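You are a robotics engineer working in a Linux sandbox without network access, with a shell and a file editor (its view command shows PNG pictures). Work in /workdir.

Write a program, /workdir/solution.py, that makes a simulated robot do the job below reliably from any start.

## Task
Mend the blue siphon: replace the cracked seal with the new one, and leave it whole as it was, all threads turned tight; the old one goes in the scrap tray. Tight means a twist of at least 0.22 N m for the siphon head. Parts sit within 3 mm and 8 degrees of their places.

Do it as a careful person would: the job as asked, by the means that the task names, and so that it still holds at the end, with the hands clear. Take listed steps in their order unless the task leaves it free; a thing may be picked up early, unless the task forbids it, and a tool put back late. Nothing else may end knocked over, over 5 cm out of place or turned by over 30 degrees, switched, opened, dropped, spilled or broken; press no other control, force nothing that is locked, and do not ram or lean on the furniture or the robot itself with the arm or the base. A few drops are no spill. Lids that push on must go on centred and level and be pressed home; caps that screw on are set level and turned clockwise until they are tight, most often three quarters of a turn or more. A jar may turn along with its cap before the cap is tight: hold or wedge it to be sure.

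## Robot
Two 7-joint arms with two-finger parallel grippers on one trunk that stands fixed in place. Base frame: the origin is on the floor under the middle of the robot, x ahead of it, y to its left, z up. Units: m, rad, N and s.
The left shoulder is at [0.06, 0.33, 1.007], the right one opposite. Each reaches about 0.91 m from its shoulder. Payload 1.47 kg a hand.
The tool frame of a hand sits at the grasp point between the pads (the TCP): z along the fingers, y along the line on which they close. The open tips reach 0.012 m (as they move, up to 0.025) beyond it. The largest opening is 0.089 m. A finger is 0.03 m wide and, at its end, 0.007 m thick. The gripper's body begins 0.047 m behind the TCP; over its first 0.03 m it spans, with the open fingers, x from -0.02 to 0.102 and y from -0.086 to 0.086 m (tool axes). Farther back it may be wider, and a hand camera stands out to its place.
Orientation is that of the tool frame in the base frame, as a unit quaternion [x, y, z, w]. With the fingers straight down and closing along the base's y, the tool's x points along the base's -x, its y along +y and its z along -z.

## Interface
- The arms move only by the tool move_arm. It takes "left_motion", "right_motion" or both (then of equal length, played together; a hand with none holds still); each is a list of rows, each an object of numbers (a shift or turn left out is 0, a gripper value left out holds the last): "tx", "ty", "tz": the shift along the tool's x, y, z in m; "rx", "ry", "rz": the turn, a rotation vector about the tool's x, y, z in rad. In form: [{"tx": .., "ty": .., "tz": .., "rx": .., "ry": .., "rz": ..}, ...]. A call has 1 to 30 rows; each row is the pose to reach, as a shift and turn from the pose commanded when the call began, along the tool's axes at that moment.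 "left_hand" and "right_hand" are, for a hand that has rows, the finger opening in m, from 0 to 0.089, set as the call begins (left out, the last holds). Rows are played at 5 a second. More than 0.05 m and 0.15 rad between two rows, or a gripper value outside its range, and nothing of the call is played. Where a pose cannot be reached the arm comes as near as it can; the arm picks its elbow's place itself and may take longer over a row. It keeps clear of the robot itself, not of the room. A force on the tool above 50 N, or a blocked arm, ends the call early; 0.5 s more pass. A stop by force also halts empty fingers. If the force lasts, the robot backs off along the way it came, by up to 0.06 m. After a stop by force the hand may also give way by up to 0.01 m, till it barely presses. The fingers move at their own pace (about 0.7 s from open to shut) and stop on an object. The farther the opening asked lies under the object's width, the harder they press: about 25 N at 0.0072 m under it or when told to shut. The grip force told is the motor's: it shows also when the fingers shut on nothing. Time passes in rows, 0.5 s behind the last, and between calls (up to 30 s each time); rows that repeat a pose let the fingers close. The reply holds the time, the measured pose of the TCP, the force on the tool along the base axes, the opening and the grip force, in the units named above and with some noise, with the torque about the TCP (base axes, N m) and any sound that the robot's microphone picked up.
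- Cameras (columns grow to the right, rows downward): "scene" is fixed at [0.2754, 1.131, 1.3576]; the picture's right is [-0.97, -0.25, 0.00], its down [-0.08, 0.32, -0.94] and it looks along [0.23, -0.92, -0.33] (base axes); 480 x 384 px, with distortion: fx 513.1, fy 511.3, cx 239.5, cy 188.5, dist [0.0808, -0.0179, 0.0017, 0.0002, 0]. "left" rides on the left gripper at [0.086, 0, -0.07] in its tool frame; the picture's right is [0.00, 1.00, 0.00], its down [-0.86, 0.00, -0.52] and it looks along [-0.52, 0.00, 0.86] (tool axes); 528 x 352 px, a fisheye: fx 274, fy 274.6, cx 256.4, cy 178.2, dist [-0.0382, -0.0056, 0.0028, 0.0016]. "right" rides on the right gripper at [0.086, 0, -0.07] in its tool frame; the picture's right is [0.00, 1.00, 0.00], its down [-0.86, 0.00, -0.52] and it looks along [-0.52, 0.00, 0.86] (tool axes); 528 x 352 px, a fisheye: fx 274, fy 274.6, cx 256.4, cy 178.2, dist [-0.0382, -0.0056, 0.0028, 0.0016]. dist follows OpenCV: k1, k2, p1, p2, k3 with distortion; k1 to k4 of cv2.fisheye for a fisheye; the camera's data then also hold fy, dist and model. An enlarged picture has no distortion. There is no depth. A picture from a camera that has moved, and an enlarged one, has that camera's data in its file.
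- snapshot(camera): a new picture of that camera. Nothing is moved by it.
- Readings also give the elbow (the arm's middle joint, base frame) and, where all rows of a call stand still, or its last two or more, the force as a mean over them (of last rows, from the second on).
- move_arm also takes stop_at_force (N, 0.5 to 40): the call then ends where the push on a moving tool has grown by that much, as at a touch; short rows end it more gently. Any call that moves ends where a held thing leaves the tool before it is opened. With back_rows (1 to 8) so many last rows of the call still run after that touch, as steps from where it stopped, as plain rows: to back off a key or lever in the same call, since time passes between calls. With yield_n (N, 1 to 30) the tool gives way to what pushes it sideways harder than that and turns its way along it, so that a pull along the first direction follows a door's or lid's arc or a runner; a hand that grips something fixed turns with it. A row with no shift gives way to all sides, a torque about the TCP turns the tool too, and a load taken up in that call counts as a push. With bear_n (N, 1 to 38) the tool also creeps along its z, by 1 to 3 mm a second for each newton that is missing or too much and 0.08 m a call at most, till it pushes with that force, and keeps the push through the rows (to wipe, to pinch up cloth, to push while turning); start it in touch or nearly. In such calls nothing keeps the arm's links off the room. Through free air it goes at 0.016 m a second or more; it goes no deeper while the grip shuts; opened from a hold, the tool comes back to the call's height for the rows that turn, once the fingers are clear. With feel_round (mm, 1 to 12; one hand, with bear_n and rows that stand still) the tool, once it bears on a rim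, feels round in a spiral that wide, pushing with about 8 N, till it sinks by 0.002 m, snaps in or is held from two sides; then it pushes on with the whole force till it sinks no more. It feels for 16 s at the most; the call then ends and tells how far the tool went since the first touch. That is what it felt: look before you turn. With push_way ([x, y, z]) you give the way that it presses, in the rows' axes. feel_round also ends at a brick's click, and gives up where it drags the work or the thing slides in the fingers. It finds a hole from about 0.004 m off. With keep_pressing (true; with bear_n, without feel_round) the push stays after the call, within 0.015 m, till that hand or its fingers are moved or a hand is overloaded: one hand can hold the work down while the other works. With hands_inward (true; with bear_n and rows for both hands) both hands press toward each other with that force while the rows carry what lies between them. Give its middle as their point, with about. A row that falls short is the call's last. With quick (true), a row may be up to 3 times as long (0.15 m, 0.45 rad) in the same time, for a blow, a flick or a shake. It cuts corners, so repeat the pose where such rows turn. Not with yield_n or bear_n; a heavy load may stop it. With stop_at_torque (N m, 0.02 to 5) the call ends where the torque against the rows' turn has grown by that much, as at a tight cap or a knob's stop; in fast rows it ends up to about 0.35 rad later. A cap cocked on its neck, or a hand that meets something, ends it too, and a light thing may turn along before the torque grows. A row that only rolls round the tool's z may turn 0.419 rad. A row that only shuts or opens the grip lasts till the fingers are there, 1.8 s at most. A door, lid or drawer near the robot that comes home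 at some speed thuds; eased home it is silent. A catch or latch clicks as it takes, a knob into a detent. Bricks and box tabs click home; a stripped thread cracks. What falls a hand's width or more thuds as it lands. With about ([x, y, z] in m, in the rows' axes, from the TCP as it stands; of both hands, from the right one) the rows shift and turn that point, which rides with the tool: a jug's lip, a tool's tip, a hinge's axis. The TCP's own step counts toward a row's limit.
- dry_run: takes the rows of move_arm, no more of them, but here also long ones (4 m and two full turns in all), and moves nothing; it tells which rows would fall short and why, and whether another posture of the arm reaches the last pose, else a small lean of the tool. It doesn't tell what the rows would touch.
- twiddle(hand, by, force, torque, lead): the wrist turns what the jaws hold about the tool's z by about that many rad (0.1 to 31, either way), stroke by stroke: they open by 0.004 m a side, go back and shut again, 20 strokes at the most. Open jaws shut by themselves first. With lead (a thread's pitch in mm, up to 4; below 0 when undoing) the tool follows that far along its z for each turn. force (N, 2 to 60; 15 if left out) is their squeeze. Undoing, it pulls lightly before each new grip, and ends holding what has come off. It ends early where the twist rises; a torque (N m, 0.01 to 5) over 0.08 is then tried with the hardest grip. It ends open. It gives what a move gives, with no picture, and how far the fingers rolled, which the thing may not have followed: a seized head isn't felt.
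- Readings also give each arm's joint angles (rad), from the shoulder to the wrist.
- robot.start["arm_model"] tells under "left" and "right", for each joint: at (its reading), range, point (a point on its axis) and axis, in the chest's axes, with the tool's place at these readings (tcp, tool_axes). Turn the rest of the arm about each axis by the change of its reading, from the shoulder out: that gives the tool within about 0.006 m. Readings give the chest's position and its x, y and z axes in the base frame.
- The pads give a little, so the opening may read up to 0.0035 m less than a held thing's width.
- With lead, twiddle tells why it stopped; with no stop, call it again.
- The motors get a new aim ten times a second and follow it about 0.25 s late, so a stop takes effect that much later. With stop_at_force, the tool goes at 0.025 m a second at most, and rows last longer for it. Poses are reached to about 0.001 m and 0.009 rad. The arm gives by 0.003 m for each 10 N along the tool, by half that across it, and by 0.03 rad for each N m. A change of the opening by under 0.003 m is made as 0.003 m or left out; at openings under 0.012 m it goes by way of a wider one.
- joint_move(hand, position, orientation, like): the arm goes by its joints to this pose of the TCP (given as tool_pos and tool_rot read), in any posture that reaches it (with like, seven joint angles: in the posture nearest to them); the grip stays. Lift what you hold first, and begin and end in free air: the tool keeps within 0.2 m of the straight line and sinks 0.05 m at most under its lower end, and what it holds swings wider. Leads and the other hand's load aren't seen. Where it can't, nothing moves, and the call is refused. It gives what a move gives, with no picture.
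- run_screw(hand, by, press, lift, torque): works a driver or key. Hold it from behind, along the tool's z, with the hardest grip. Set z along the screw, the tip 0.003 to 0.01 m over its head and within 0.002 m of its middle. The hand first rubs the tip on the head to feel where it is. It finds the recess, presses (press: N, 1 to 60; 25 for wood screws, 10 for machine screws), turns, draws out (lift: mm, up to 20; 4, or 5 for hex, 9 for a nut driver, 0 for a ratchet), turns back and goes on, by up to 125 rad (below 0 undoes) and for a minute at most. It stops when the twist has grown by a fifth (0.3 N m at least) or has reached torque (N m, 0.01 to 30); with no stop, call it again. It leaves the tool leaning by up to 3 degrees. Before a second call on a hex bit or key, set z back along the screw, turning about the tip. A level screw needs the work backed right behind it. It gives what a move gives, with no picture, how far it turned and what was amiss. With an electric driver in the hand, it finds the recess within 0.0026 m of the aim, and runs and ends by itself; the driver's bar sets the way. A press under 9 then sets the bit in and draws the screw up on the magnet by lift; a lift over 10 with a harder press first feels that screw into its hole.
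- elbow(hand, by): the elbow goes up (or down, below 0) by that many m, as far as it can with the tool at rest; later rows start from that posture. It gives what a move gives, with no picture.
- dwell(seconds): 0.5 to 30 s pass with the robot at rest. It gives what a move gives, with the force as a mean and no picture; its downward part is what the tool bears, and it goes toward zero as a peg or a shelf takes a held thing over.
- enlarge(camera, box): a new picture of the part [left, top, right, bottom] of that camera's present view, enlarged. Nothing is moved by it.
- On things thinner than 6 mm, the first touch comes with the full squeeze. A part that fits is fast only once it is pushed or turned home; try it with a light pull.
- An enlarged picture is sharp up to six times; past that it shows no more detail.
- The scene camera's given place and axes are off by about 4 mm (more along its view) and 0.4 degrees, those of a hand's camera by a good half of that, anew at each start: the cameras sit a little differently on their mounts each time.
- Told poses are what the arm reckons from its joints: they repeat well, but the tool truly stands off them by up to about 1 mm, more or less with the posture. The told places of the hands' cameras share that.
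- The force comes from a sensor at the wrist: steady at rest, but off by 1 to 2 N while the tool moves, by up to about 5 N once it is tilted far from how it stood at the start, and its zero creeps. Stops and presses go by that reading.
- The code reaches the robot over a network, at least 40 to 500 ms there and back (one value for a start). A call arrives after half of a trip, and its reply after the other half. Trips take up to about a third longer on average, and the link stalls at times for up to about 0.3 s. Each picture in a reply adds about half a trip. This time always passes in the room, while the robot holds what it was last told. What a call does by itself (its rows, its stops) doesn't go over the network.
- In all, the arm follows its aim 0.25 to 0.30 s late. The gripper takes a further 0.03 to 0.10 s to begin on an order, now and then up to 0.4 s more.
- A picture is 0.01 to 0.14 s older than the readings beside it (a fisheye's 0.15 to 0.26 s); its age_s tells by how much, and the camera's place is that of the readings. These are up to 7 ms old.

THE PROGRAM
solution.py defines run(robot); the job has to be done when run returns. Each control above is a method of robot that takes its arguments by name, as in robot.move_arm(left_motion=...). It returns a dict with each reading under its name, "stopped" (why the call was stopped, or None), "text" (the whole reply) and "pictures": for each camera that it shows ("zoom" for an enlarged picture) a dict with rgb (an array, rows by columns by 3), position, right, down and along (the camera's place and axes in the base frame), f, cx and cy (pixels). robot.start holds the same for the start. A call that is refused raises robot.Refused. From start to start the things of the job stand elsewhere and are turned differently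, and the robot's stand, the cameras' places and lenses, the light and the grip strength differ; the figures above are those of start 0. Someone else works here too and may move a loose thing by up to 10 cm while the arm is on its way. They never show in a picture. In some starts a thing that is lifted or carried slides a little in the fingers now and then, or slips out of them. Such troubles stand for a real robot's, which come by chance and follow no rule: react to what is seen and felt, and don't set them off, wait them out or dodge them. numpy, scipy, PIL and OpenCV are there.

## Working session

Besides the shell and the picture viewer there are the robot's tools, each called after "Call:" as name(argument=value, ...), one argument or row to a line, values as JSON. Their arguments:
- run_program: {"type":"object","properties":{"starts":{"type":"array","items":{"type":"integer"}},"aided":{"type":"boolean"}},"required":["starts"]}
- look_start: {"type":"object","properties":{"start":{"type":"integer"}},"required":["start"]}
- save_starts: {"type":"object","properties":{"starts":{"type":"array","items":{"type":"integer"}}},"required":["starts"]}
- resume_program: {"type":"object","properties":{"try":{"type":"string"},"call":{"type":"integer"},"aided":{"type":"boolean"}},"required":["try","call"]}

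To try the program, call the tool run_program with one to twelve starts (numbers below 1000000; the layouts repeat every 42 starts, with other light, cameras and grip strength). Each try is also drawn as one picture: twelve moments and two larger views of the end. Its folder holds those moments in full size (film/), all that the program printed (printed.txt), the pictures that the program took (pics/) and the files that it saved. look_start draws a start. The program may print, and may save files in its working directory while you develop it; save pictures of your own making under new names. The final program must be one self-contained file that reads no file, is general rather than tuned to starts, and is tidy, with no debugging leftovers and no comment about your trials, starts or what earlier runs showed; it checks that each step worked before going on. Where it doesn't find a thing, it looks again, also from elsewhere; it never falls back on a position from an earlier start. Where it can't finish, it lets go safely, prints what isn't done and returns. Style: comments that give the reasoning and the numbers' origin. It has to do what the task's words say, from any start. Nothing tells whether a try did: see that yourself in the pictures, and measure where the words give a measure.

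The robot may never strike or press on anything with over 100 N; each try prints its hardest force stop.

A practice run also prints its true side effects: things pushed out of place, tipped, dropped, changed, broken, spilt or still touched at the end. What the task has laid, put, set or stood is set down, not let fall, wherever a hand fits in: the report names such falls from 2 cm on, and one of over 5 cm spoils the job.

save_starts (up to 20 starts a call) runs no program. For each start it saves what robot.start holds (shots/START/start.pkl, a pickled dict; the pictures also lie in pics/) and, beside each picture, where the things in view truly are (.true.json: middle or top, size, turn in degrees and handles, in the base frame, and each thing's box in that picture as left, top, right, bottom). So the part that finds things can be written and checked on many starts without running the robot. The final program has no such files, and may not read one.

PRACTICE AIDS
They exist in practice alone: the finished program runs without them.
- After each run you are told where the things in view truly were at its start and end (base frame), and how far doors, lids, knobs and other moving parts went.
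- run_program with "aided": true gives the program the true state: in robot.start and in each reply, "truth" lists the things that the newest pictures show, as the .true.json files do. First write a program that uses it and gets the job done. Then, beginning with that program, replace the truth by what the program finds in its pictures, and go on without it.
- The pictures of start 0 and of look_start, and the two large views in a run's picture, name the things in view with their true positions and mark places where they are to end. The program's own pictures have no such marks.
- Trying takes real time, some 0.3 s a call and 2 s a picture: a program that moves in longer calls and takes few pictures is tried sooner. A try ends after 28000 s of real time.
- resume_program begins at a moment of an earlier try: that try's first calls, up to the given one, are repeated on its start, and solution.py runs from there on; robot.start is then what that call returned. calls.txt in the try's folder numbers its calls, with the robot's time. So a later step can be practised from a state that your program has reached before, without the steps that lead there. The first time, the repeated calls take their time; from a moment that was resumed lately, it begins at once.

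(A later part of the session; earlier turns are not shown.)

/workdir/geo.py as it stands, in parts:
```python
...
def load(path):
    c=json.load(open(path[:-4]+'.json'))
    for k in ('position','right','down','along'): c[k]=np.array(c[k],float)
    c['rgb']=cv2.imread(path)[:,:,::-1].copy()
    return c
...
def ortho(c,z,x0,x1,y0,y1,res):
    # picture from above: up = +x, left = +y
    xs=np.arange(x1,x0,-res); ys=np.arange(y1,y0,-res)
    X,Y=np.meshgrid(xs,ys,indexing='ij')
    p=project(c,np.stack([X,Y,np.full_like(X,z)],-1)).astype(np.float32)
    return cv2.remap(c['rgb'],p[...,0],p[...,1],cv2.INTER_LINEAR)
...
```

```bash
cd /workdir && cat src/p5_job.py src/hooks_v1.py
```

```text
# ---------------------------------------------------------------------------------------------------------
# The job
# ---------------------------------------------------------------------------------------------------------
# Where a part stands. on is "flask", "dish", "tray" or "table"; yaw is the spout's bearing, for the head.
Place = namedtuple("Place", "xy foot on yaw", defaults=(0.0,))

HOVER = 0.04            # the hand stops this far above a grip or a set-down, to look
# Where a thing lies in the tool frame when it is measured: 13 degrees off straight below the camera, which is
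# as near as the picture's edge allows. A wrong height then shifts the result by under a quarter of itself.
SIGHT = np.array([0.055, 0.0, 0.065])


def grip_pose(part, place, yaw, tilt):
    """The pose that has the part's axis between the finger tips, their lower corner at the usual height."""
    reach = tip_length(part.width)
    tips = at(place.xy, place.foot + part.grip - reach + 0.015 * abs(np.sin(tilt)))
    return Pose(tips - reach * tool_axes(yaw, tilt)[:, 2], yaw, tilt)


class Job:
    def __init__(self, robot):
        self.robot = robot
        self.arms = [Arm(robot, "left"), Arm(robot, "right")]
        self.flask = self.tray = self.dish = None
        self.bare = None            # the cells of FIELD where nothing stands
        self.board = None
        self.places = {}            # by part; a part in a hand has none

    # The scene -------------------------------------------------------------------------------------------

    def survey(self):
        views = [View(picture) for picture in self.robot.start["pictures"].values()]
        self.flask = spot_flask(views)
        self.bare = bare_table(views, self.flask)
        self.tray = spot_tray(views, self.bare)
        self.dish = spot_new_seal(views, self.bare)
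        self.board = spot_board(self.bare)
        self.places = {part: Place(self.flask, part.seat, "flask") for part in (OLD_SEAL, VALVE, HEAD)}
        self.places[NEW_SEAL] = Place(self.dish, TABLE + LINER, "dish")

    def set_flask(self, xy):
        self.flask = xy
        for part, place in self.places.items():
            if place.on == "flask":
                self.places[part] = place._replace(xy=xy)

    def columns(self, *skipped):
        """What the hands have to keep clear of."""
        things = [("table", Column(np.zeros(2), 2.0, 0.0, TABLE)),
                  ("tray", Column(self.tray, 0.071, TABLE, TABLE + 0.028)),
                  ("dish", Column(self.dish, 0.061, TABLE, TABLE + 0.012))]
        things += [("flask", Column(self.flask, radius, TABLE, top))
                   for radius, top in ((0.044, TABLE + 0.1), (0.033, TABLE + 0.117), (0.022, RIM))]
        for part, place in self.places.items():
            if part is HEAD:
                things.append((part, Column(place.xy, 0.026, place.foot, place.foot + 0.07)))
                things.append((part, Column(place.xy, HEAD_REACH, place.foot + 0.02, place.foot + 0.07)))
            else:
                things.append((part, Column(place.xy, part.radius, place.foot, place.foot + 0.025)))
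        return [column for name, column in things if name not in skipped]

    # Getting about ---------------------------------------------------------------------------------------

    def travel(self, arm, goal):
        """Go to a pose: straight if the way is clear, else up, across and down, no higher than needed."""
        balls, columns, start = hand_balls(arm.opening, arm.load), self.columns(), arm.pose
        for level in min(start.pos[2], goal.pos[2]) + np.arange(0, 0.4, 0.01):
            corners = [arm.within_reach(raised(pose, level - pose.pos[2])) if level > pose.pos[2] + 0.004 else pose
                       for pose in (start, goal)]
            way = [arm.within_reach(between(*corners, share)) for share in np.linspace(0, 1, 30)]
            if clearance(way, balls, columns, self.board).min() > 0.015:
                break
        for leg in [corner for corner in corners if corner is not start and corner is not goal] + [goal]:
            stopped = arm.go(leg, step=0.025 if arm.load else 0.04)
            if stopped:
                raise Unfinished(f"the {arm.side} arm was stopped on its way: {stopped}")

    @staticmethod
    def rest_pose(arm):
        """Out of the other hand's way, with the camera toward the work."""
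        pos = np.array([0.31, 0.40 * arm.sign, 1.15])
        return Pose(pos, arm.wound(pos, -55 * DEG * arm.sign), 0.0)

    def parked(self, arm):
        return apart(arm.pose.pos, self.rest_pose(arm).pos) < 0.01

    def park(self, arm):
        if not self.parked(arm):
            self.travel(arm, self.rest_pose(arm))

    def other(self, arm):
        return self.arms[arm is self.arms[0]]

    def stance(self, arm, part, place, tilt, yaws=None):
        """(cost, pose) of the best yaw at which this arm can have the part at this place, or None."""
        if yaws is None:
            yaws = np.arange(*arm.yaw_range(at(place.xy, 0)), 10 * DEG)
        poses = [grip_pose(part, place, yaw, tilt) for yaw in yaws]
        touched = [part, place.on, "table"] + ([OLD_SEAL, NEW_SEAL, VALVE] if place.on == "flask" else [])
        gap = np.minimum(clearance(poses, hand_balls(part.gape, tips=False), self.columns(part), self.board),
                         clearance(poses, hand_balls(part.gape, part), self.columns(*touched), self.board))
        slack = np.array([min(arm.slack(pose), arm.slack(raised(pose, HOVER))) for pose in poses])
        # A centimetre less room or reach than is comfortable weighs as much as a whole turn of the wrist.
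        cost = (100 * np.maximum(0.03 - gap, 0) + 100 * np.maximum(0.02 - slack, 0)
                + np.abs(np.array(yaws) - arm.pose.yaw) / (2 * np.pi))
        cost[(gap < 0.003) | (slack < 0.006)] = np.inf
        best = np.argmin(cost)
        return (cost[best], poses[best]) if np.isfinite(cost[best]) else None

    def choose_hand(self, part, goal):
        """The arm and the pose to take the part with, such that it can also be set down at goal."""
        options = []
        for arm in self.arms:
            for tilt in np.array([0, 4, -4, 8, -8, 12, -12, 16, -16]) * DEG:
                ends = [self.stance(arm, part, place, tilt) for place in (self.places[part], goal) if place]
                if all(ends):
                    cost = sum(end[0] for end in ends) + abs(tilt) / (4 * DEG) + (1.5 if self.parked(arm) else 0)
                    options.append((cost, arm, ends[0][1]))
        if not options:
            raise Unfinished(f"neither hand has the reach and the room to move the {part.name}")
        return min(options, key=lambda option: option[0])[1:]

    def free_spot(self, arm, part, tilt):
        """A place on the table with room all round, where this arm can set the part down."""
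        room = cv2.distanceTransform(self.bare.astype(np.uint8), cv2.DIST_L2, 5) * CELL
        for column in self.columns("table", part):
            room = np.minimum(room, np.linalg.norm(FIELD - column.xy, axis=-1) - column.radius)
        # Room counts up to 0.1; among equals the shorter way from the flask wins.
        score = np.minimum(room, 0.1) - 0.1 * np.linalg.norm(FIELD - self.flask, axis=-1)
        score[room < part.gape / 2 + 0.015] = -1
        options = []
        while len(options) < 6 and score.max() > -1:
            xy, best = peak(score, FIELD)
            score[np.linalg.norm(FIELD - xy, axis=-1) < 0.02] = -1
            stance = self.stance(arm, part, Place(xy, TABLE, "table"), tilt)
            if stance:
                options.append((stance[0] - 100 * best, Place(xy, TABLE, "table")))
        if not options:
            raise Unfinished(f"there is no free spot on the table for the {part.name}")
        return min(options, key=lambda option: option[0])[1]

    # Measuring -------------------------------------------------------------------------------------------

    def look_poses(self, arm, point):
        """The poses that have the point on the line of SIGHT, from as near as there is room."""
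        balls, columns = hand_balls(arm.opening, arm.load), self.columns()
        for distance in (1.0, 1.4, 1.8, 2.2):
            sight = CAMERA + distance * (SIGHT - CAMERA)
            poses = [Pose(point - tool_axes(yaw) @ sight, yaw, 0.0)
                     for yaw in np.arange(*arm.yaw_range(point, 28 * DEG), 10 * DEG)]
            gaps = clearance(poses, balls, columns, self.board)
            poses = [pose for pose, gap in zip(poses, gaps) if gap > 0.012 and arm.slack(pose) > 0.006]
            if len(poses) > 4:
                return poses
        return poses

    def measure(self, arm, kind, guess, z, yaw):
        """Where the feature of this kind is, near guess and at height z: (xy, bearing), or None."""
        poses = self.look_poses(arm, at(guess, z))
        if not poses:
            return None
        chosen = [min(poses, key=lambda pose: abs(pose.yaw - yaw))]
        if arm.camera_error is None:
            pairs = [(a, b) for a in poses for b in poses]
            chosen = max(pairs, key=lambda pair: abs(wrap(pair[0].yaw - pair[1].yaw)) - 0.1 * abs(pair[1].yaw - yaw))
        for pose in chosen:
            self.travel(arm, pose)
            found = self.see(arm, kind, guess, z, "top")
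        if arm.camera_error is None:
            arm.camera_error = np.zeros(3)
        return found

    def locate(self, arm, part, yaw):
        """Bring the part's place up to date."""
        for _ in range(4):
            place = self.places[part]
            found = self.measure(arm, part, place.xy, place.foot + part.top, yaw)
            if found is None:
                raise Unfinished(f"lost the {part.name}")
            self.places[part] = place._replace(xy=found[0], yaw=found[1])
            if place.on == "flask":
                self.set_flask(found[0])
            if apart(found[0], place.xy) < 0.012:
                break
        return self.places[part]

    # Taking and setting down -----------------------------------------------------------------------------

    def descend(self, arm, pose):
        """From the hover down round a part, with open fingers. False if they met something."""
        stopped = (arm.go(raised(pose, HOVER / 2), step=0.005, stop_at_force=6)
                   or arm.go(pose, step=0.005, stop_at_force=6))
        if stopped:
            arm.go(raised(pose, HOVER), step=0.01)
        return not stopped

    def take(self, arm, part, pose):
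        self.park(self.other(arm))
        if arm.opening != part.gape:
            arm.fingers(part.gape)
        place = self.locate(arm, part, pose.yaw)
        stance = self.stance(arm, part, place, pose.tilt, self.head_yaws(arm, place) if part is HEAD else None)
        if not stance:
            return False
        pose = stance[1]
        self.travel(arm, raised(pose, HOVER))
        found = self.see(arm, part, place.xy, place.foot + part.top, "hover")
        if found is None or apart(found[0], place.xy) > 0.004 or not self.descend(arm, pose):
            return False
        arm.fingers(part.squeeze)
        if abs(arm.width - part.width) > 0.004:
            arm.fingers(part.gape)
            arm.go(raised(pose, HOVER), step=0.01)
            return False
        self.see(arm, part, place.xy, place.foot + part.top, "gripped")
        arm.load = part
        del self.places[part]
        arm.go(raised(pose, 0.012), step=0.003, free=False)
        arm.go(raised(pose, HOVER), step=0.01)
        self.see(arm, part, place.xy, place.foot + part.top + HOVER, "lifted")
        return True

    def put(self, arm, place, yaws=None):
        part, tilt = arm.load, arm.pose.tilt
        stance = self.stance(arm, part, place, tilt, yaws)
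        if not stance:
            raise Unfinished(f"the {part.name} can't be brought to the {place.on}")
        pose = stance[1]
        if place.on == "flask":
            below = [p for p, where in self.places.items() if where.on == "flask"]
            kind = max(below, key=lambda p: p.seat) if below else "neck"
            found = self.measure(arm, kind, self.flask, kind.seat + kind.top if below else RIM, pose.yaw)
            self.set_flask(found[0])
            place = place._replace(xy=found[0])
            pose = grip_pose(part, place, pose.yaw, tilt)
        hover = 0.045 if part is HEAD else HOVER
        self.travel(arm, raised(pose, hover + (0.01 if part is HEAD else 0)))
        self.see(arm, part, place.xy, place.foot + part.top + hover, "carried")
        arm.go(raised(pose, 0.025), step=0.005, stop_at_force=4) or arm.go(raised(pose, 0.011), step=0.005, stop_at_force=4)
        stopped = arm.go(raised(pose, -0.004), step=0.001, free=False, stop_at_force=3)
        print("   put", part.name, "on", place.on, "stopped", bool(stopped), "short by %.1f" % (1000 * (arm.pos[2] - pose.pos[2])), "xy err", ((arm.pos - pose.pos) * 1000)[:2].round(1), arm.feel())
        arm.fingers(part.gape if part is HEAD else part.width + 0.016)
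        arm.load = None
        arm.go(raised(pose, 0.065 if part is HEAD else HOVER), step=0.01)
        self.places[part] = place
        self.see(arm, part, place.xy, place.foot + part.top, "left")

    def move(self, part, goal):
        for _ in range(4):
            arm, pose = self.choose_hand(part, goal)
            if self.take(arm, part, pose):
                self.put(arm, goal or self.free_spot(arm, part, pose.tilt))
                return
        raise Unfinished(f"the {part.name} could not be taken")

    # The thread ------------------------------------------------------------------------------------------

    def head_yaws(self, arm, place):
        """The yaws at which the fingers pass between lever and spout, lowest first."""
        low, high = arm.yaw_range(at(place.xy, 0), 12 * DEG)
        return np.arange(low + (place.yaw - low) % np.pi, high, np.pi)

    def neck_pose(self, yaw, back=0.0):
        # 0.003 short of the axis, the camera under the hand stays 0.005 off the flask's body.
        return Pose(at(self.flask - (0.003 + back) * heading(yaw), NECK_GRIP), yaw, -90 * DEG)

    def holding_yaw(self, holder):
        """The bearing along which the holder reaches for the neck: from its own side, clear of the rest."""
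        straight = bearing(at(self.flask, 0) - holder.shoulder)
        options = []
        for swing in np.arange(30, 91, 5) * DEG:
            yaw = holder.wound(at(self.flask, 0), straight - holder.sign * swing)
            way = [self.neck_pose(yaw, back) for back in np.arange(0, 0.13, 0.02)]
            gap = clearance(way, hand_balls(0.075), self.columns("flask", "table", HEAD, VALVE, *[
                seal for seal in (OLD_SEAL, NEW_SEAL) if self.places[seal].on == "flask"]), self.board).min()
            if gap > 0 and holder.slack(way[0]) > 0.01:
                options.append((100 * max(0.015 - gap, 0) + 100 * max(0.05 - holder.slack(way[0]), 0)
                                + abs(swing - 55 * DEG) + 3 * max(abs(wrap(yaw)) - 75 * DEG, 0), yaw))
        if not options:
            raise Unfinished("there is no way to the flask's neck for the holding hand")
        return min(options)[1]

    def hold_flask(self, holder, turner):
        self.park(holder)
        if turner.opening != HEAD.gape:
            turner.fingers(HEAD.gape)
        self.locate(turner, HEAD, turner.pose.yaw)
        yaw = self.holding_yaw(holder)
        holder.go(raised(self.neck_pose(yaw, 0.2), 0.08), opening=0.075)
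        holder.go(self.neck_pose(yaw, 0.09))
        self.locate(turner, HEAD, turner.pose.yaw)
        holder.go(self.neck_pose(yaw, 0.07))
        holder.go(self.neck_pose(yaw), step=0.005, stop_at_force=5)
        holder.fingers(0.03)
        return self.locate(turner, HEAD, turner.pose.yaw)

    def let_flask_go(self, holder):
        yaw = holder.pose.yaw
        holder.fingers(0.075)
        holder.go(self.neck_pose(yaw, 0.09), step=0.02)
        holder.go(raised(self.neck_pose(yaw, 0.2), 0.08))
        holder.go(self.rest_pose(holder))

    def grip_head(self, turner, yaw):
        pose = grip_pose(HEAD, self.places[HEAD], yaw, 0.0)
        turner.go(raised(pose, 0.06)._replace(yaw=turner.pose.yaw))
        turner.go(raised(pose, 0.06))
        self.descend(turner, pose)
        turner.fingers(HEAD.squeeze)

    def stroke(self, turner, turn, **options):
        """Turn the head (anticlockwise above 0), following the thread."""
        start = turner.pose
        stopped = turner.go(Pose(start.pos + UP * PITCH * turn / (2 * np.pi), start.yaw + turn, 0.0),
                            free=False, **options)
        done = turner.pose.yaw - start.yaw
        place = self.places[HEAD]
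        self.places[HEAD] = place._replace(foot=place.foot + PITCH * done / (2 * np.pi), yaw=place.yaw + done)
        return done, stopped

    def leave_head(self, turner):
        turner.fingers(HEAD.gape)
        turner.go(raised(turner.pose, 0.06), step=0.02)

    def take_head_off(self, turner, holder):
        place = self.hold_flask(holder, turner)
        self.first_yaw = place.yaw
        high = turner.yaw_range(at(self.flask, 0), 12 * DEG)[1]
        turned = 0.0
        while True:
            self.grip_head(turner, self.head_yaws(turner, self.places[HEAD])[0])
            turned += self.stroke(turner, min(high - turner.pose.yaw, max(THREAD + 45 * DEG - turned, 60 * DEG)))[0]
            if turned > THREAD + 20 * DEG:
                seated = turner.pose
                if not turner.go(raised(seated, 0.005), step=0.001, free=False, stop_at_force=4):
                    break
                turner.go(seated, free=False)
            if turned > 2 * THREAD:
                raise Unfinished("the head doesn't come off")
            self.leave_head(turner)
        self.let_flask_go(holder)
        turner.load = HEAD
        place = self.places.pop(HEAD)
        self.see(turner, HEAD, place.xy, place.foot + HEAD.top, "gripped")
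        turner.go(raised(turner.pose, 0.045), step=0.005)
        spot = self.free_spot(turner, HEAD, 0.0)
        yaw = turner.pose.yaw
        self.put(turner, spot)
        self.places[HEAD] = spot._replace(yaw=place.yaw + turner.pose.yaw - yaw)

    def put_head_on(self, turner, holder):
        for _ in range(4):
            if self.take(turner, HEAD, turner.pose._replace(tilt=0.0)):
                break
        spout = self.head_seen_yaw - turner.pose.yaw
        goal = Place(self.flask, HEAD.seat + 3 * PITCH, "flask", self.first_yaw + THREAD)
        low, high = turner.yaw_range(at(self.flask, 0), 8 * DEG)
        yaw = turner.wound(at(self.flask, 0), goal.yaw - spout)
        self.put(turner, goal, [np.clip(yaw, low, high)])
        self.hold_flask(holder, turner)
        low = turner.yaw_range(at(self.flask, 0), 12 * DEG)[0]
        turned = 0.0
        while True:
            self.grip_head(turner, self.head_yaws(turner, self.places[HEAD])[-1])
            turner.go(raised(turner.pose, -0.0005), free=False)
            done, stopped = self.stroke(turner, -min(turner.pose.yaw - low, THREAD - turned), stop_at_torque=0.3)
            turned -= done
            print("   turned %.0f" % (turned / DEG), turner.torque, stopped)
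            if stopped or turned > THREAD - DEG:
                break
            self.leave_head(turner)
        self.leave_head(turner)
        self.let_flask_go(holder)
        self.locate(turner, HEAD, turner.pose.yaw)

    def mend(self):
        self.survey()
        turner, holder = sorted(self.arms, key=lambda arm: apart(arm.shoulder, self.flask))
        self.take_head_off(turner, holder)
        self.move(VALVE, None)
        self.move(OLD_SEAL, Place(self.tray, TABLE + LINER, "tray"))
        self.move(NEW_SEAL, Place(self.flask, NEW_SEAL.seat, "flask"))
        self.move(VALVE, Place(self.flask, VALVE.seat, "flask"))
        self.put_head_on(turner, holder)
        for arm in self.arms:
            self.park(arm)


def run(robot):
    Job(robot).mend()


# ======== practice only ========
import json
np.set_printoptions(precision=4, suppress=True, linewidth=220)
TRUE_NAME = {"head": "siphon head", "valve": "brass valve", "cracked seal": "cracked seal", "new seal": "new seal", "neck": "siphon flask"}
class Spy:
    def __init__(s, r):
        s._r = r; s.start = r.start; s.truth = {}; s.n = 0; s.log = open("moves.txt", "w"); s.looks = []; s._note(r.start)
    def _note(s, rep):
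        for t in rep.get("truth", []): s.truth[t["name"]] = t
    def __getattr__(s, name):
        f = getattr(s._r, name)
        def g(**kw):
            rep = f(**kw); s.n += 1; s._note(rep); s.fresh = [t["name"] for t in rep.get("truth", [])]
            if name == "move_arm":
                h = "left" if "left_motion" in kw else "right"
                R = Rotation.from_quat(rep[h + "_tool_rot"]).as_matrix()
                extra = [k for k in rep if "joints allow" not in k and not k.startswith(('left_', 'right_', 'chest', 'time', 'stopped', 'text', 'truth', 'pictures', 'arm_model'))]
                line = f"{s.n} t{rep['time']} {h[0]} n{len(kw[h+'_motion'])} {rep[h+'_tool_pos']} yaw {np.degrees(np.arctan2(-R[0,1],R[1,1])):.1f} tilt {np.degrees(np.arctan2(R[2,0],-R[2,2])):.1f} F{rep[h+'_contact_force']} T{rep[h+'_ft_torque']} w{rep[h+'_grip_width']} {rep[h+'_gripper_force']} q{rep[h+'_joint angles']} el{rep[h+'_elbow']} {(rep['stopped'] or '')[:80]} {[(k, rep[k]) for k in extra]}"
                s.log.write(line + "\n"); s.log.flush()
                if extra or (rep["stopped"] and "stop_at_force" not in kw): print("  !", s.n, h, (rep["stopped"] or "")[:150], [(k, rep[k]) for k in extra])
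            return rep
        return g

def see(self, arm, kind, guess, z, tag):
    name = getattr(kind, "name", kind)
    view = arm.close_up(at(guess, z), 0.075 if kind is HEAD else 0.032)
    r = self.robot
    n = r.n
    fresh = TRUE_NAME[name] in r.fresh
    if not fresh:
        r.snapshot(camera=arm.side); r.snapshot(camera="scene")
    t = r.truth.get(TRUE_NAME[name])
    rel = None if view is None else (arm.axes.T @ (np.array(view.picture["position"]) - arm.pos)).tolist()
    r.looks.append(dict(call=n, side=arm.side, kind=name, tag=tag, guess=list(map(float, guess)), z=float(z), truth=t, flask=r.truth["siphon flask"], pos=arm.pos.tolist(), axes=arm.axes.tolist(), width=arm.width, rel=rel, cam=None if view is None else list(map(float, view.picture["position"]))))
    json.dump(r.looks, open("looks.json", "w"))
    xy = np.array(t["centre"][:2])
    intool = arm.axes.T @ (np.array(t["centre"]) - arm.pos)
    print(n, arm.side[0], name, tag, "yaw %.0f tilt %.0f" % (arm.pose.yaw / DEG, arm.pose.tilt / DEG), t["centre"], "y", t["yaw"], "t", t.get("tilt"), "off", ((xy - guess) * 1000).round(0), "" if fresh else "NOT IN VIEW", *(("intool", (intool * 1000).round(1), "w", arm.width) if tag in ("gripped", "lifted", "carried") else ()), "fl", r.truth["siphon flask"]["yaw"])
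    if kind is HEAD and tag == "top": self.head_seen_yaw = t["yaw"] * DEG
    return xy, t["yaw"] * DEG
Job.see = see


class Dropped(Exception): pass
_play=Arm.play
def play(self, poses, opening=None, **o):
    st=_play(self, poses, opening, **o)
    if self.load and (self.width < self.load.width - 0.0045 or "left the tool" in (st or "")):
        raise Dropped(self)
    return st
Arm.play=play
def run(robot):
    j=Job(Spy(robot))
    try:
        j.mend()
    except Unfinished as e:
        print("UNFINISHED", e)
    except Dropped as e:
        arm=e.args[0]; part=arm.load; arm.load=None; r=j.robot
        print("DROPPED", part.name, "call", r.n, "at", arm.pos, "w", arm.width)
        arm.go(raised(arm.pose,0.05)); arm.fingers(0.06)
        j.park(arm)
        for c in ("left","right","scene"): r.snapshot(camera=c)
        t=r.truth[TRUE_NAME[part.name]]; print("  lies", t)
        if t["centre"][2]>0.7:
            j.measure(arm, part, np.array(t["centre"][:2]), t["centre"][2]+0.01, arm.pose.yaw)
```

```bash
cd /workdir && ls runs && ls runs/015_start8 runs/015_start8/pics | head -80 && python3 -c "
import json
L=json.load(open('runs/015_start8/looks.json'))
for l in L: print(l['call'],l['side'],l['kind'],l['tag'],l['truth']['centre'],l['truth'].get('yaw'))
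print(L[0])
" && cat geo.py | head -60
```

```text
004_start2
005_start5
006_start5
007_start5
008_start5
009_start5
010_start5
011_start5
012_start5
013_start5
014_start13
014_start3
015_start0
015_start1
015_start15
015_start17
015_start18
015_start2
015_start26
015_start35
015_start36
015_start37
015_start4
015_start8
016_start8
017_start8
runs/015_start8:
calls.txt
film
film.png
looks.json
moves.txt
pics
printed.txt
solution.py

runs/015_start8/pics:
000_left.json
000_left.png
000_right.json
000_right.png
000_scene.json
000_scene.png
009_zoom.json
009_zoom.png
013_zoom.json
013_zoom.png
018_zoom.json
018_zoom.png
024_zoom.json
024_zoom.png
107_zoom.json
107_zoom.png
113_zoom.json
113_zoom.png
121_zoom.json
121_zoom.png
125_zoom.json
125_zoom.png
127_zoom.json
127_zoom.png
132_zoom.json
132_zoom.png
135_zoom.json
135_zoom.png
138_zoom.json
138_zoom.png
146_zoom.json
146_zoom.png
151_zoom.json
151_zoom.png
153_zoom.json
153_zoom.png
157_zoom.json
157_zoom.png
161_zoom.json
161_zoom.png
164_zoom.json
164_zoom.png
172_zoom.json
172_zoom.png
177_zoom.json
177_zoom.png
182_zoom.json
182_zoom.png
186_zoom.json
186_zoom.png
189_zoom.json
189_zoom.png
192_zoom.json
192_zoom.png
195_zoom.json
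195_zoom.png
202_zoom.json
202_zoom.png
206_zoom.json
206_zoom.png
210_zoom.json
210_zoom.png
214_zoom.json
214_zoom.png
217_zoom.json
217_zoom.png
221_zoom.json
221_zoom.png
223_zoom.json
6 left head top [0.562, 0.043, 0.938] -99.0
9 left head top [0.562, 0.043, 0.938] -99.0
13 left head top [0.562, 0.043, 0.938] -99.0
18 left head top [0.561, 0.043, 0.938] -99.0
81 left head gripped [0.561, 0.042, 0.951] -59.0
86 left head carried [0.512, -0.165, 0.829] -87.0
93 left head left [0.512, -0.165, 0.775] -87.0
97 left valve top [0.561, 0.044, 0.935] -98.0
99 left valve hover [0.561, 0.044, 0.935] -98.0
103 left valve gripped [0.561, 0.044, 0.935] -98.0
106 left valve lifted [0.561, 0.043, 0.976] -98.0
109 left valve carried [0.504, 0.136, 0.793] -102.0
116 left valve left [0.504, 0.135, 0.752] -102.0
120 left cracked seal top [0.561, 0.044, 0.92] -98.0
122 left cracked seal hover [0.561, 0.044, 0.92] -98.0
126 left cracked seal gripped [0.561, 0.043, 0.92] -99.0
129 left cracked seal lifted [0.561, 0.043, 0.96] -99.0
132 left cracked seal carried [0.713, 0.036, 0.793] -74.0
139 left cracked seal left [0.712, 0.035, 0.753] -74.0
144 left new seal top [0.625, -0.095, 0.753] -107.0
148 left new seal hover [0.625, -0.095, 0.753] -107.0
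152 left new seal gripped [0.625, -0.095, 0.753] -108.0
155 left new seal lifted [0.624, -0.095, 0.792] -108.0
158 left neck top [0.561, 0.044, 0.829] -98.0
160 left new seal carried [0.561, 0.044, 0.96] -111.0
167 left new seal left [0.561, 0.044, 0.92] -111.0
170 left valve top [0.504, 0.135, 0.752] -102.0
174 left valve hover [0.504, 0.135, 0.752] -102.0
178 left valve gripped [0.504, 0.135, 0.753] -102.0
181 left valve lifted [0.503, 0.134, 0.793] -102.0
184 left new seal top [0.561, 0.044, 0.92] -111.0
186 left valve carried [0.562, 0.043, 0.976] -98.0
193 left valve left [0.561, 0.043, 0.936] -99.0
196 left head top [0.512, -0.165, 0.775] -87.0
199 left head hover [0.512, -0.165, 0.775] -87.0
203 left head gripped [0.512, -0.165, 0.775] -87.0
206 left head lifted [0.512, -0.165, 0.814] -86.0
208 left valve top [0.561, 0.043, 0.936] -99.0
212 left head carried [0.561, 0.043, 1.001] -105.0
219 left head left [0.561, 0.043, 0.947] -104.0
221 left head top [0.561, 0.043, 0.947] -104.0
225 left head top [0.561, 0.043, 0.947] -104.0
230 left head top [0.56, 0.043, 0.947] -104.0
300 left head top [0.56, 0.043, 0.938] -97.0
{'call': 6, 'side': 'left', 'kind': 'head', 'tag': 'top', 'guess': [0.5720000000000003, 0.04400000000000043], 'z': 0.9550000000000001, 'truth': {'name': 'siphon head', 'centre': [0.562, 0.043, 0.938], 'size': [0.117, 0.052, 0.07], 'yaw': -99.0, 'tilt': 0, 'foot_top_z': [0.903, 0.973]}, 'flask': {'name': 'siphon flask', 'centre': [0.562, 0.044, 0.829], 'size': [0.088, 0.088, 0.178], 'yaw': -99.0, 'tilt': 0, 'foot_top_z': [0.74, 0.918]}, 'pos': [0.5166, 0.0453, 1.0201], 'axes': [[0.9998380132829107, -0.017998524121022073, -1.7998524121022075e-05], [-0.017998524121022073, -0.9998360134468972, -0.0019998360134468973], [1.7998524121022075e-05, 0.0019998360134468973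, -0.9999980001639864]], 'width': 0.076, 'rel': [0.08631247117736349, -1.431362628264715e-05, -0.06959861431362616], 'cam': [0.6029, 0.0439, 1.0897]}
import numpy as np, cv2, json, pickle
from scipy.spatial.transform import Rotation as Rot
def load(path):
    c=json.load(open(path[:-4]+'.json'))
    for k in ('position','right','down','along'): c[k]=np.array(c[k],float)
    c['rgb']=cv2.imread(path)[:,:,::-1].copy()
    return c
def axes(c):
    A=np.array([c['right'],c['down'],c['along']],float).T
    u,_,vt=np.linalg.svd(A); return u@vt
def project(c,P):
    P=np.asarray(P,float); q=(P-c['position'])@axes(c)
    x,y,z=q[...,0],q[...,1],q[...,2]
    m=c.get('model')
    if m=='fisheye':
        r=np.hypot(x,y)+1e-12; t=np.arctan2(r,z); k=c['dist']
        d=t*(1+k[0]*t**2+k[1]*t**4+k[2]*t**6+k[3]*t**8); u,v=x/r*d,y/r*d
    else:
        u,v=x/z,y/z
        if m=='radial':
            k1,k2,p1,p2,k3=c['dist']; r2=u*u+v*v; g=1+k1*r2+k2*r2**2+k3*r2**3
            u,v=u*g+2*p1*u*v+p2*(r2+2*u*u), v*g+p1*(r2+2*v*v)+2*p2*u*v
    return np.stack([c['f']*u+c['cx'],c.get('fy',c['f'])*v+c['cy']],-1)
def rays(c,px):
    px=np.asarray(px,float); u=(px[...,0]-c['cx'])/c['f']; v=(px[...,1]-c['cy'])/c.get('fy',c['f'])
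    m=c.get('model')
    if m=='fisheye':
        d=np.hypot(u,v)+1e-12; t=d.copy(); k=c['dist']
        for _ in range(8): t=d/(1+k[0]*t**2+k[1]*t**4+k[2]*t**6+k[3]*t**8)
        q=np.stack([u/d*np.sin(t),v/d*np.sin(t),np.cos(t)],-1)
    else:
        if m=='radial':
            k1,k2,p1,p2,k3=c['dist']; a,b=u,v
            for _ in range(8):
                r2=a*a+b*b; g=1+k1*r2+k2*r2**2+k3*r2**3
                a,b=(u-2*p1*a*b-p2*(r2+2*a*a))/g,(v-p1*(r2+2*b*b)-2*p2*a*b)/g
            u,v=a,b
        q=np.stack([u,v,np.ones_like(u)],-1); q/=np.linalg.norm(q,axis=-1,keepdims=True)
    return q@axes(c).T
def onplane(c,px,z):
    d=rays(c,px); return c['position']+d*((z-c['position'][2])/d[...,2])[...,None]
def start(s): return pickle.load(open(f'/workdir/shots/{s}/start.pkl','rb'))
def truth(s):
    return {t['name']:t for t in json.load(open(f'/workdir/shots/{s}/pics/000_left.true.json'))['things']}
def ortho(c,z,x0,x1,y0,y1,res):
    # picture from above: up = +x, left = +y
    xs=np.arange(x1,x0,-res); ys=np.arange(y1,y0,-res)
    X,Y=np.meshgrid(xs,ys,indexing='ij')
    p=project(c,np.stack([X,Y,np.full_like(X,z)],-1)).astype(np.float32)
    return cv2.remap(c['rgb'],p[...,0],p[...,1],cv2.INTER_LINEAR)
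def side(c,ax,r,z0,z1,res):
    # picture on the upright plane through the axis, facing the camera
    d=np.array([ax[0],ax[1]])-c['position'][:2]; d/=np.linalg.norm(d); e=np.array([d[1],-d[0]])
    s=np.arange(-r,r,res); z=np.arange(z1,z0,-res)
    Z,S=np.meshgrid(z,s,indexing='ij')
    p=project(c,np.stack([ax[0]+S*e[0],ax[1]+S*e[1],Z],-1)).astype(np.float32)
    return cv2.remap(c['rgb'],p[...,0],p[...,1],cv2.INTER_CUBIC)
def grid(im,r,z0,z1,res,step=0.01):
    im=im[:,:,::-1].copy()
    for z in np.arange(np.ceil(z0/step)*step,z1,step):
```

```bash
cd /workdir && cat > data.py <<'EOF'
import json, glob, os, numpy as np, cv2
from geo import load
def looks(pattern='runs/01[45]_*'):
    out=[]
    for d in sorted(glob.glob(pattern)):
        if not os.path.exists(d+'/looks.json'): continue
        L=json.load(open(d+'/looks.json'))
        zs=sorted(glob.glob(d+'/pics/*_zoom.png'), key=lambda p:int(os.path.basename(p).split('_')[0]))
        L=[l for l in L if l['cam'] is not None]
        for l,z in zip(L,zs):
            c=json.load(open(z[:-4]+'.json'))
            assert np.allclose(c['position'],l['cam'],atol=2e-4),(z,c['position'],l['cam'])
            l['png']=z; l['run']=d.split('start')[1]; out.append(l)
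    return out
def sheet(ims,cols,out,labels=None):
    h=max(i.shape[0] for i in ims); w=max(i.shape[1] for i in ims)
    rows=(len(ims)+cols-1)//cols
    S=np.zeros((rows*h,cols*w,3),np.uint8)
    for k,i in enumerate(ims):
        i=np.ascontiguousarray(np.clip(i,0,255).astype(np.uint8))
        if i.ndim==2: i=cv2.cvtColor(i,cv2.COLOR_GRAY2RGB)
        if labels: cv2.putText(i,labels[k],(2,12),0,0.42,(0,255,0),1)
        S[k//cols*h:k//cols*h+i.shape[0],k%cols*w:k%cols*w+i.shape[1]]=i
    cv2.imwrite(out,S[:,:,::-1])
EOF
python3 -c "
from data import *
from collections import Counter
L=looks()
print(Counter((l['kind'],l['tag']) for l in L))
c=load(L[0]['png']); print({k:(v if k!='rgb' else v.shape) for k,v in c.items()})
import geo
sel=[l for l in L if l['kind']=='head' and l['tag']=='top']
seen={}
ims=[];lab=[]
for l in sel:
    k=(l['run'],l['truth']['centre'][2]<0.8)
    if k in seen: continue
    seen[k]=1
    c=load(l['png']); t=l['truth']['centre']
    ims.append(geo.ortho(c,t[2]+0.017,t[0]-.07,t[0]+.07,t[1]-.07,t[1]+.07,0.0006)); lab.append(l['run'])
sheet(ims,6,'my/f_head.png',lab)
"
```

```text
Counter({('head', 'top'): 111, ('valve', 'top'): 46, ('valve', 'hover'): 30, ('valve', 'gripped'): 25, ('new seal', 'top'): 25, ('head', 'gripped'): 24, ('head', 'carried'): 23, ('head', 'left'): 23, ('valve', 'lifted'): 23, ('valve', 'carried'): 23, ('valve', 'left'): 23, ('cracked seal', 'top'): 14, ('cracked seal', 'hover'): 13, ('cracked seal', 'gripped'): 13, ('cracked seal', 'lifted'): 13, ('cracked seal', 'carried'): 13, ('cracked seal', 'left'): 13, ('new seal', 'hover'): 13, ('new seal', 'gripped'): 13, ('new seal', 'lifted'): 13, ('neck', 'top'): 13, ('new seal', 'carried'): 13, ('new seal', 'left'): 13, ('head', 'hover'): 10, ('head', 'lifted'): 10})
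{'position': array([0.5391, 0.1676, 1.0899]), 'right': array([ 0.1362, -0.9907, -0.0031]), 'down': array([-0.8462, -0.1179,  0.5196]), 'along': array([-0.5152, -0.0681, -0.8544]), 'f': 345.0, 'cx': 261.6, 'cy': 377.2, 'age_s': 0.239, 'rgb': (528, 528, 3)}
```

View /workdir/my/f_head.png

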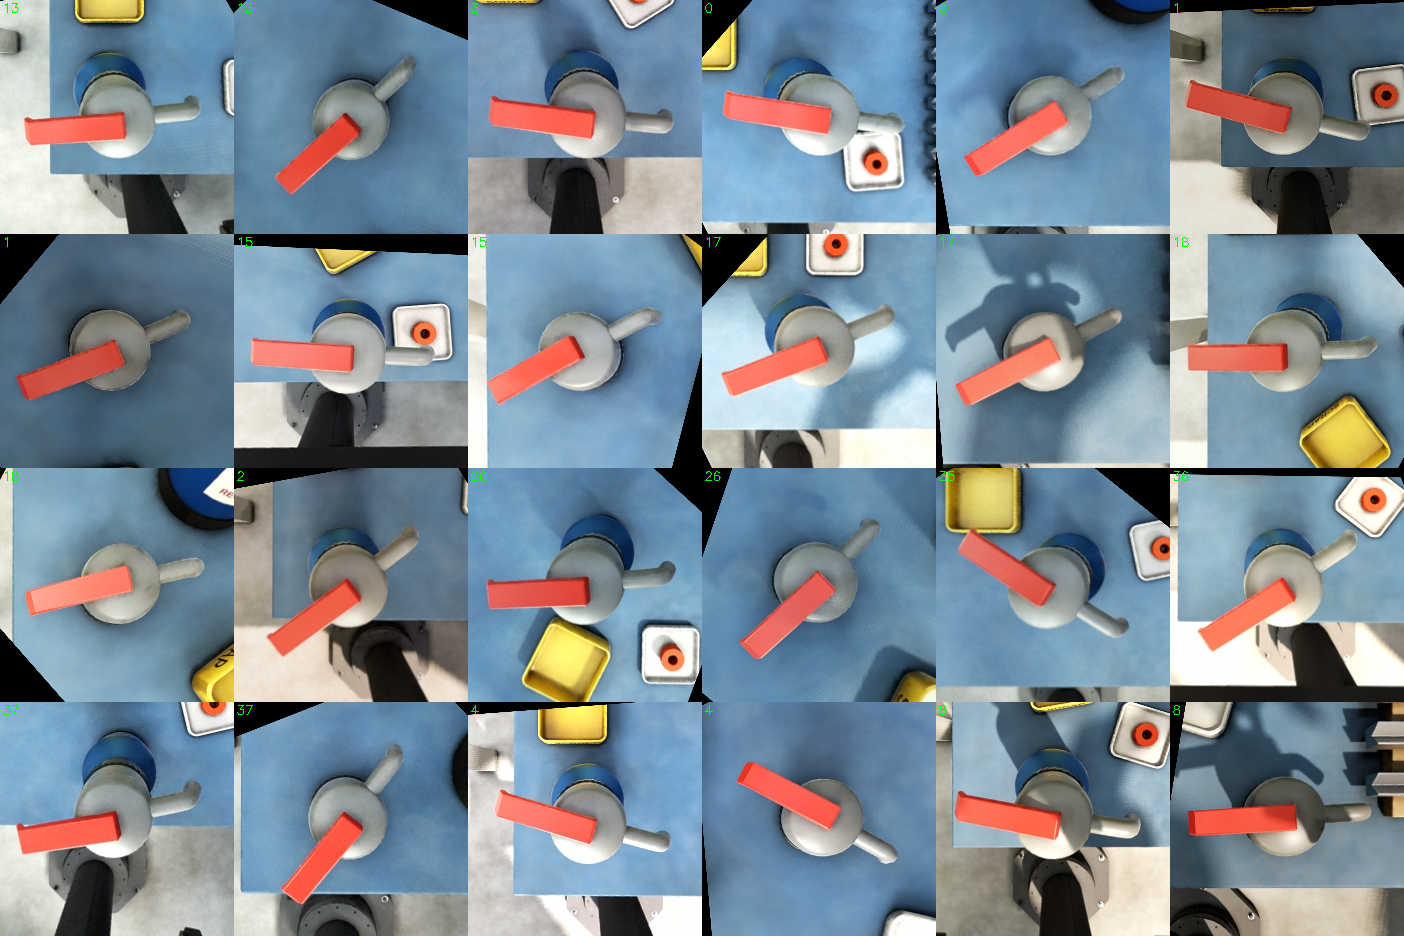

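```bash
cd /workdir && python3 -c "
from data import *
import geo
L=looks()
ims=[];lab=[]
for kind,tag,cond,dz in [('valve','top',lambda z:z>.9,.0055),('valve','top',lambda z:z<.8,.0055),('cracked seal','top',lambda z:1,.009),('neck','top',lambda z:1,.089),('new seal','top',lambda z:z<.8,.009),('new seal','top',lambda z:z>.8,.009)]:
    seen={}
    for l in L:
        t=l['truth']['centre']
        if l['kind']==kind and l['tag']==tag and cond(t[2]) and l['run'] not in seen and len(seen)<8:
            seen[l['run']]=1
            c=load(l['png'])
            ims.append(geo.ortho(c,t[2]+dz,t[0]-.03,t[0]+.03,t[1]-.03,t[1]+.03,0.00033)); lab.append(l['run'])
sheet(ims,8,'my/f_parts.png',lab)
"
```

```text
(no output)
```

View /workdir/my/f_parts.png

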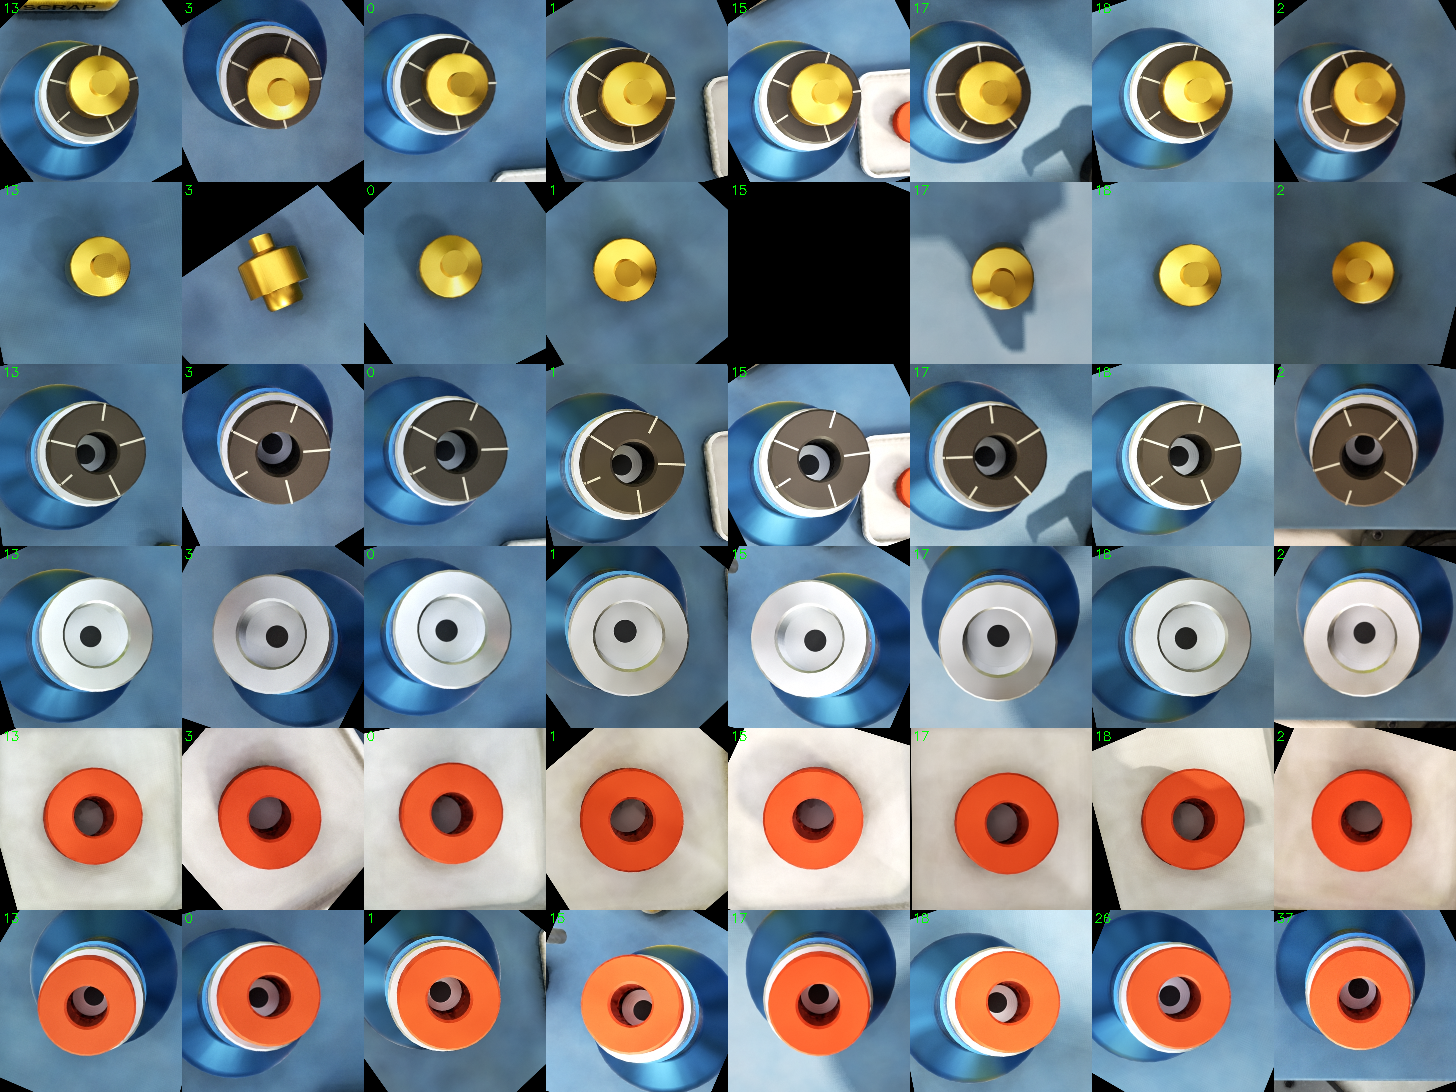

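```bash
cd /workdir && python3 -c "
from data import *
import geo
L=looks()
ims=[];lab=[]
for kind,tag,n in [('valve','hover',0),('valve','lifted',0),('valve','carried',1),('new seal','hover',0),('new seal','carried',0),('cracked seal','hover',0),('cracked seal','lifted',0),('head','hover',0),('head','carried',1)]:
    for run in ('0','17','26'):
        s=[l for l in L if l['kind']==kind and l['tag']==tag and l['run']==run]
        l=s[min(n,len(s)-1)]
        ims.append(cv2.resize(load(l['png'])['rgb'],(240,240),interpolation=cv2.INTER_AREA)); lab.append(f'{run} {kind} {tag}')
sheet(ims,6,'my/f_hand.png',lab)
"
```

```text
(no output)
```

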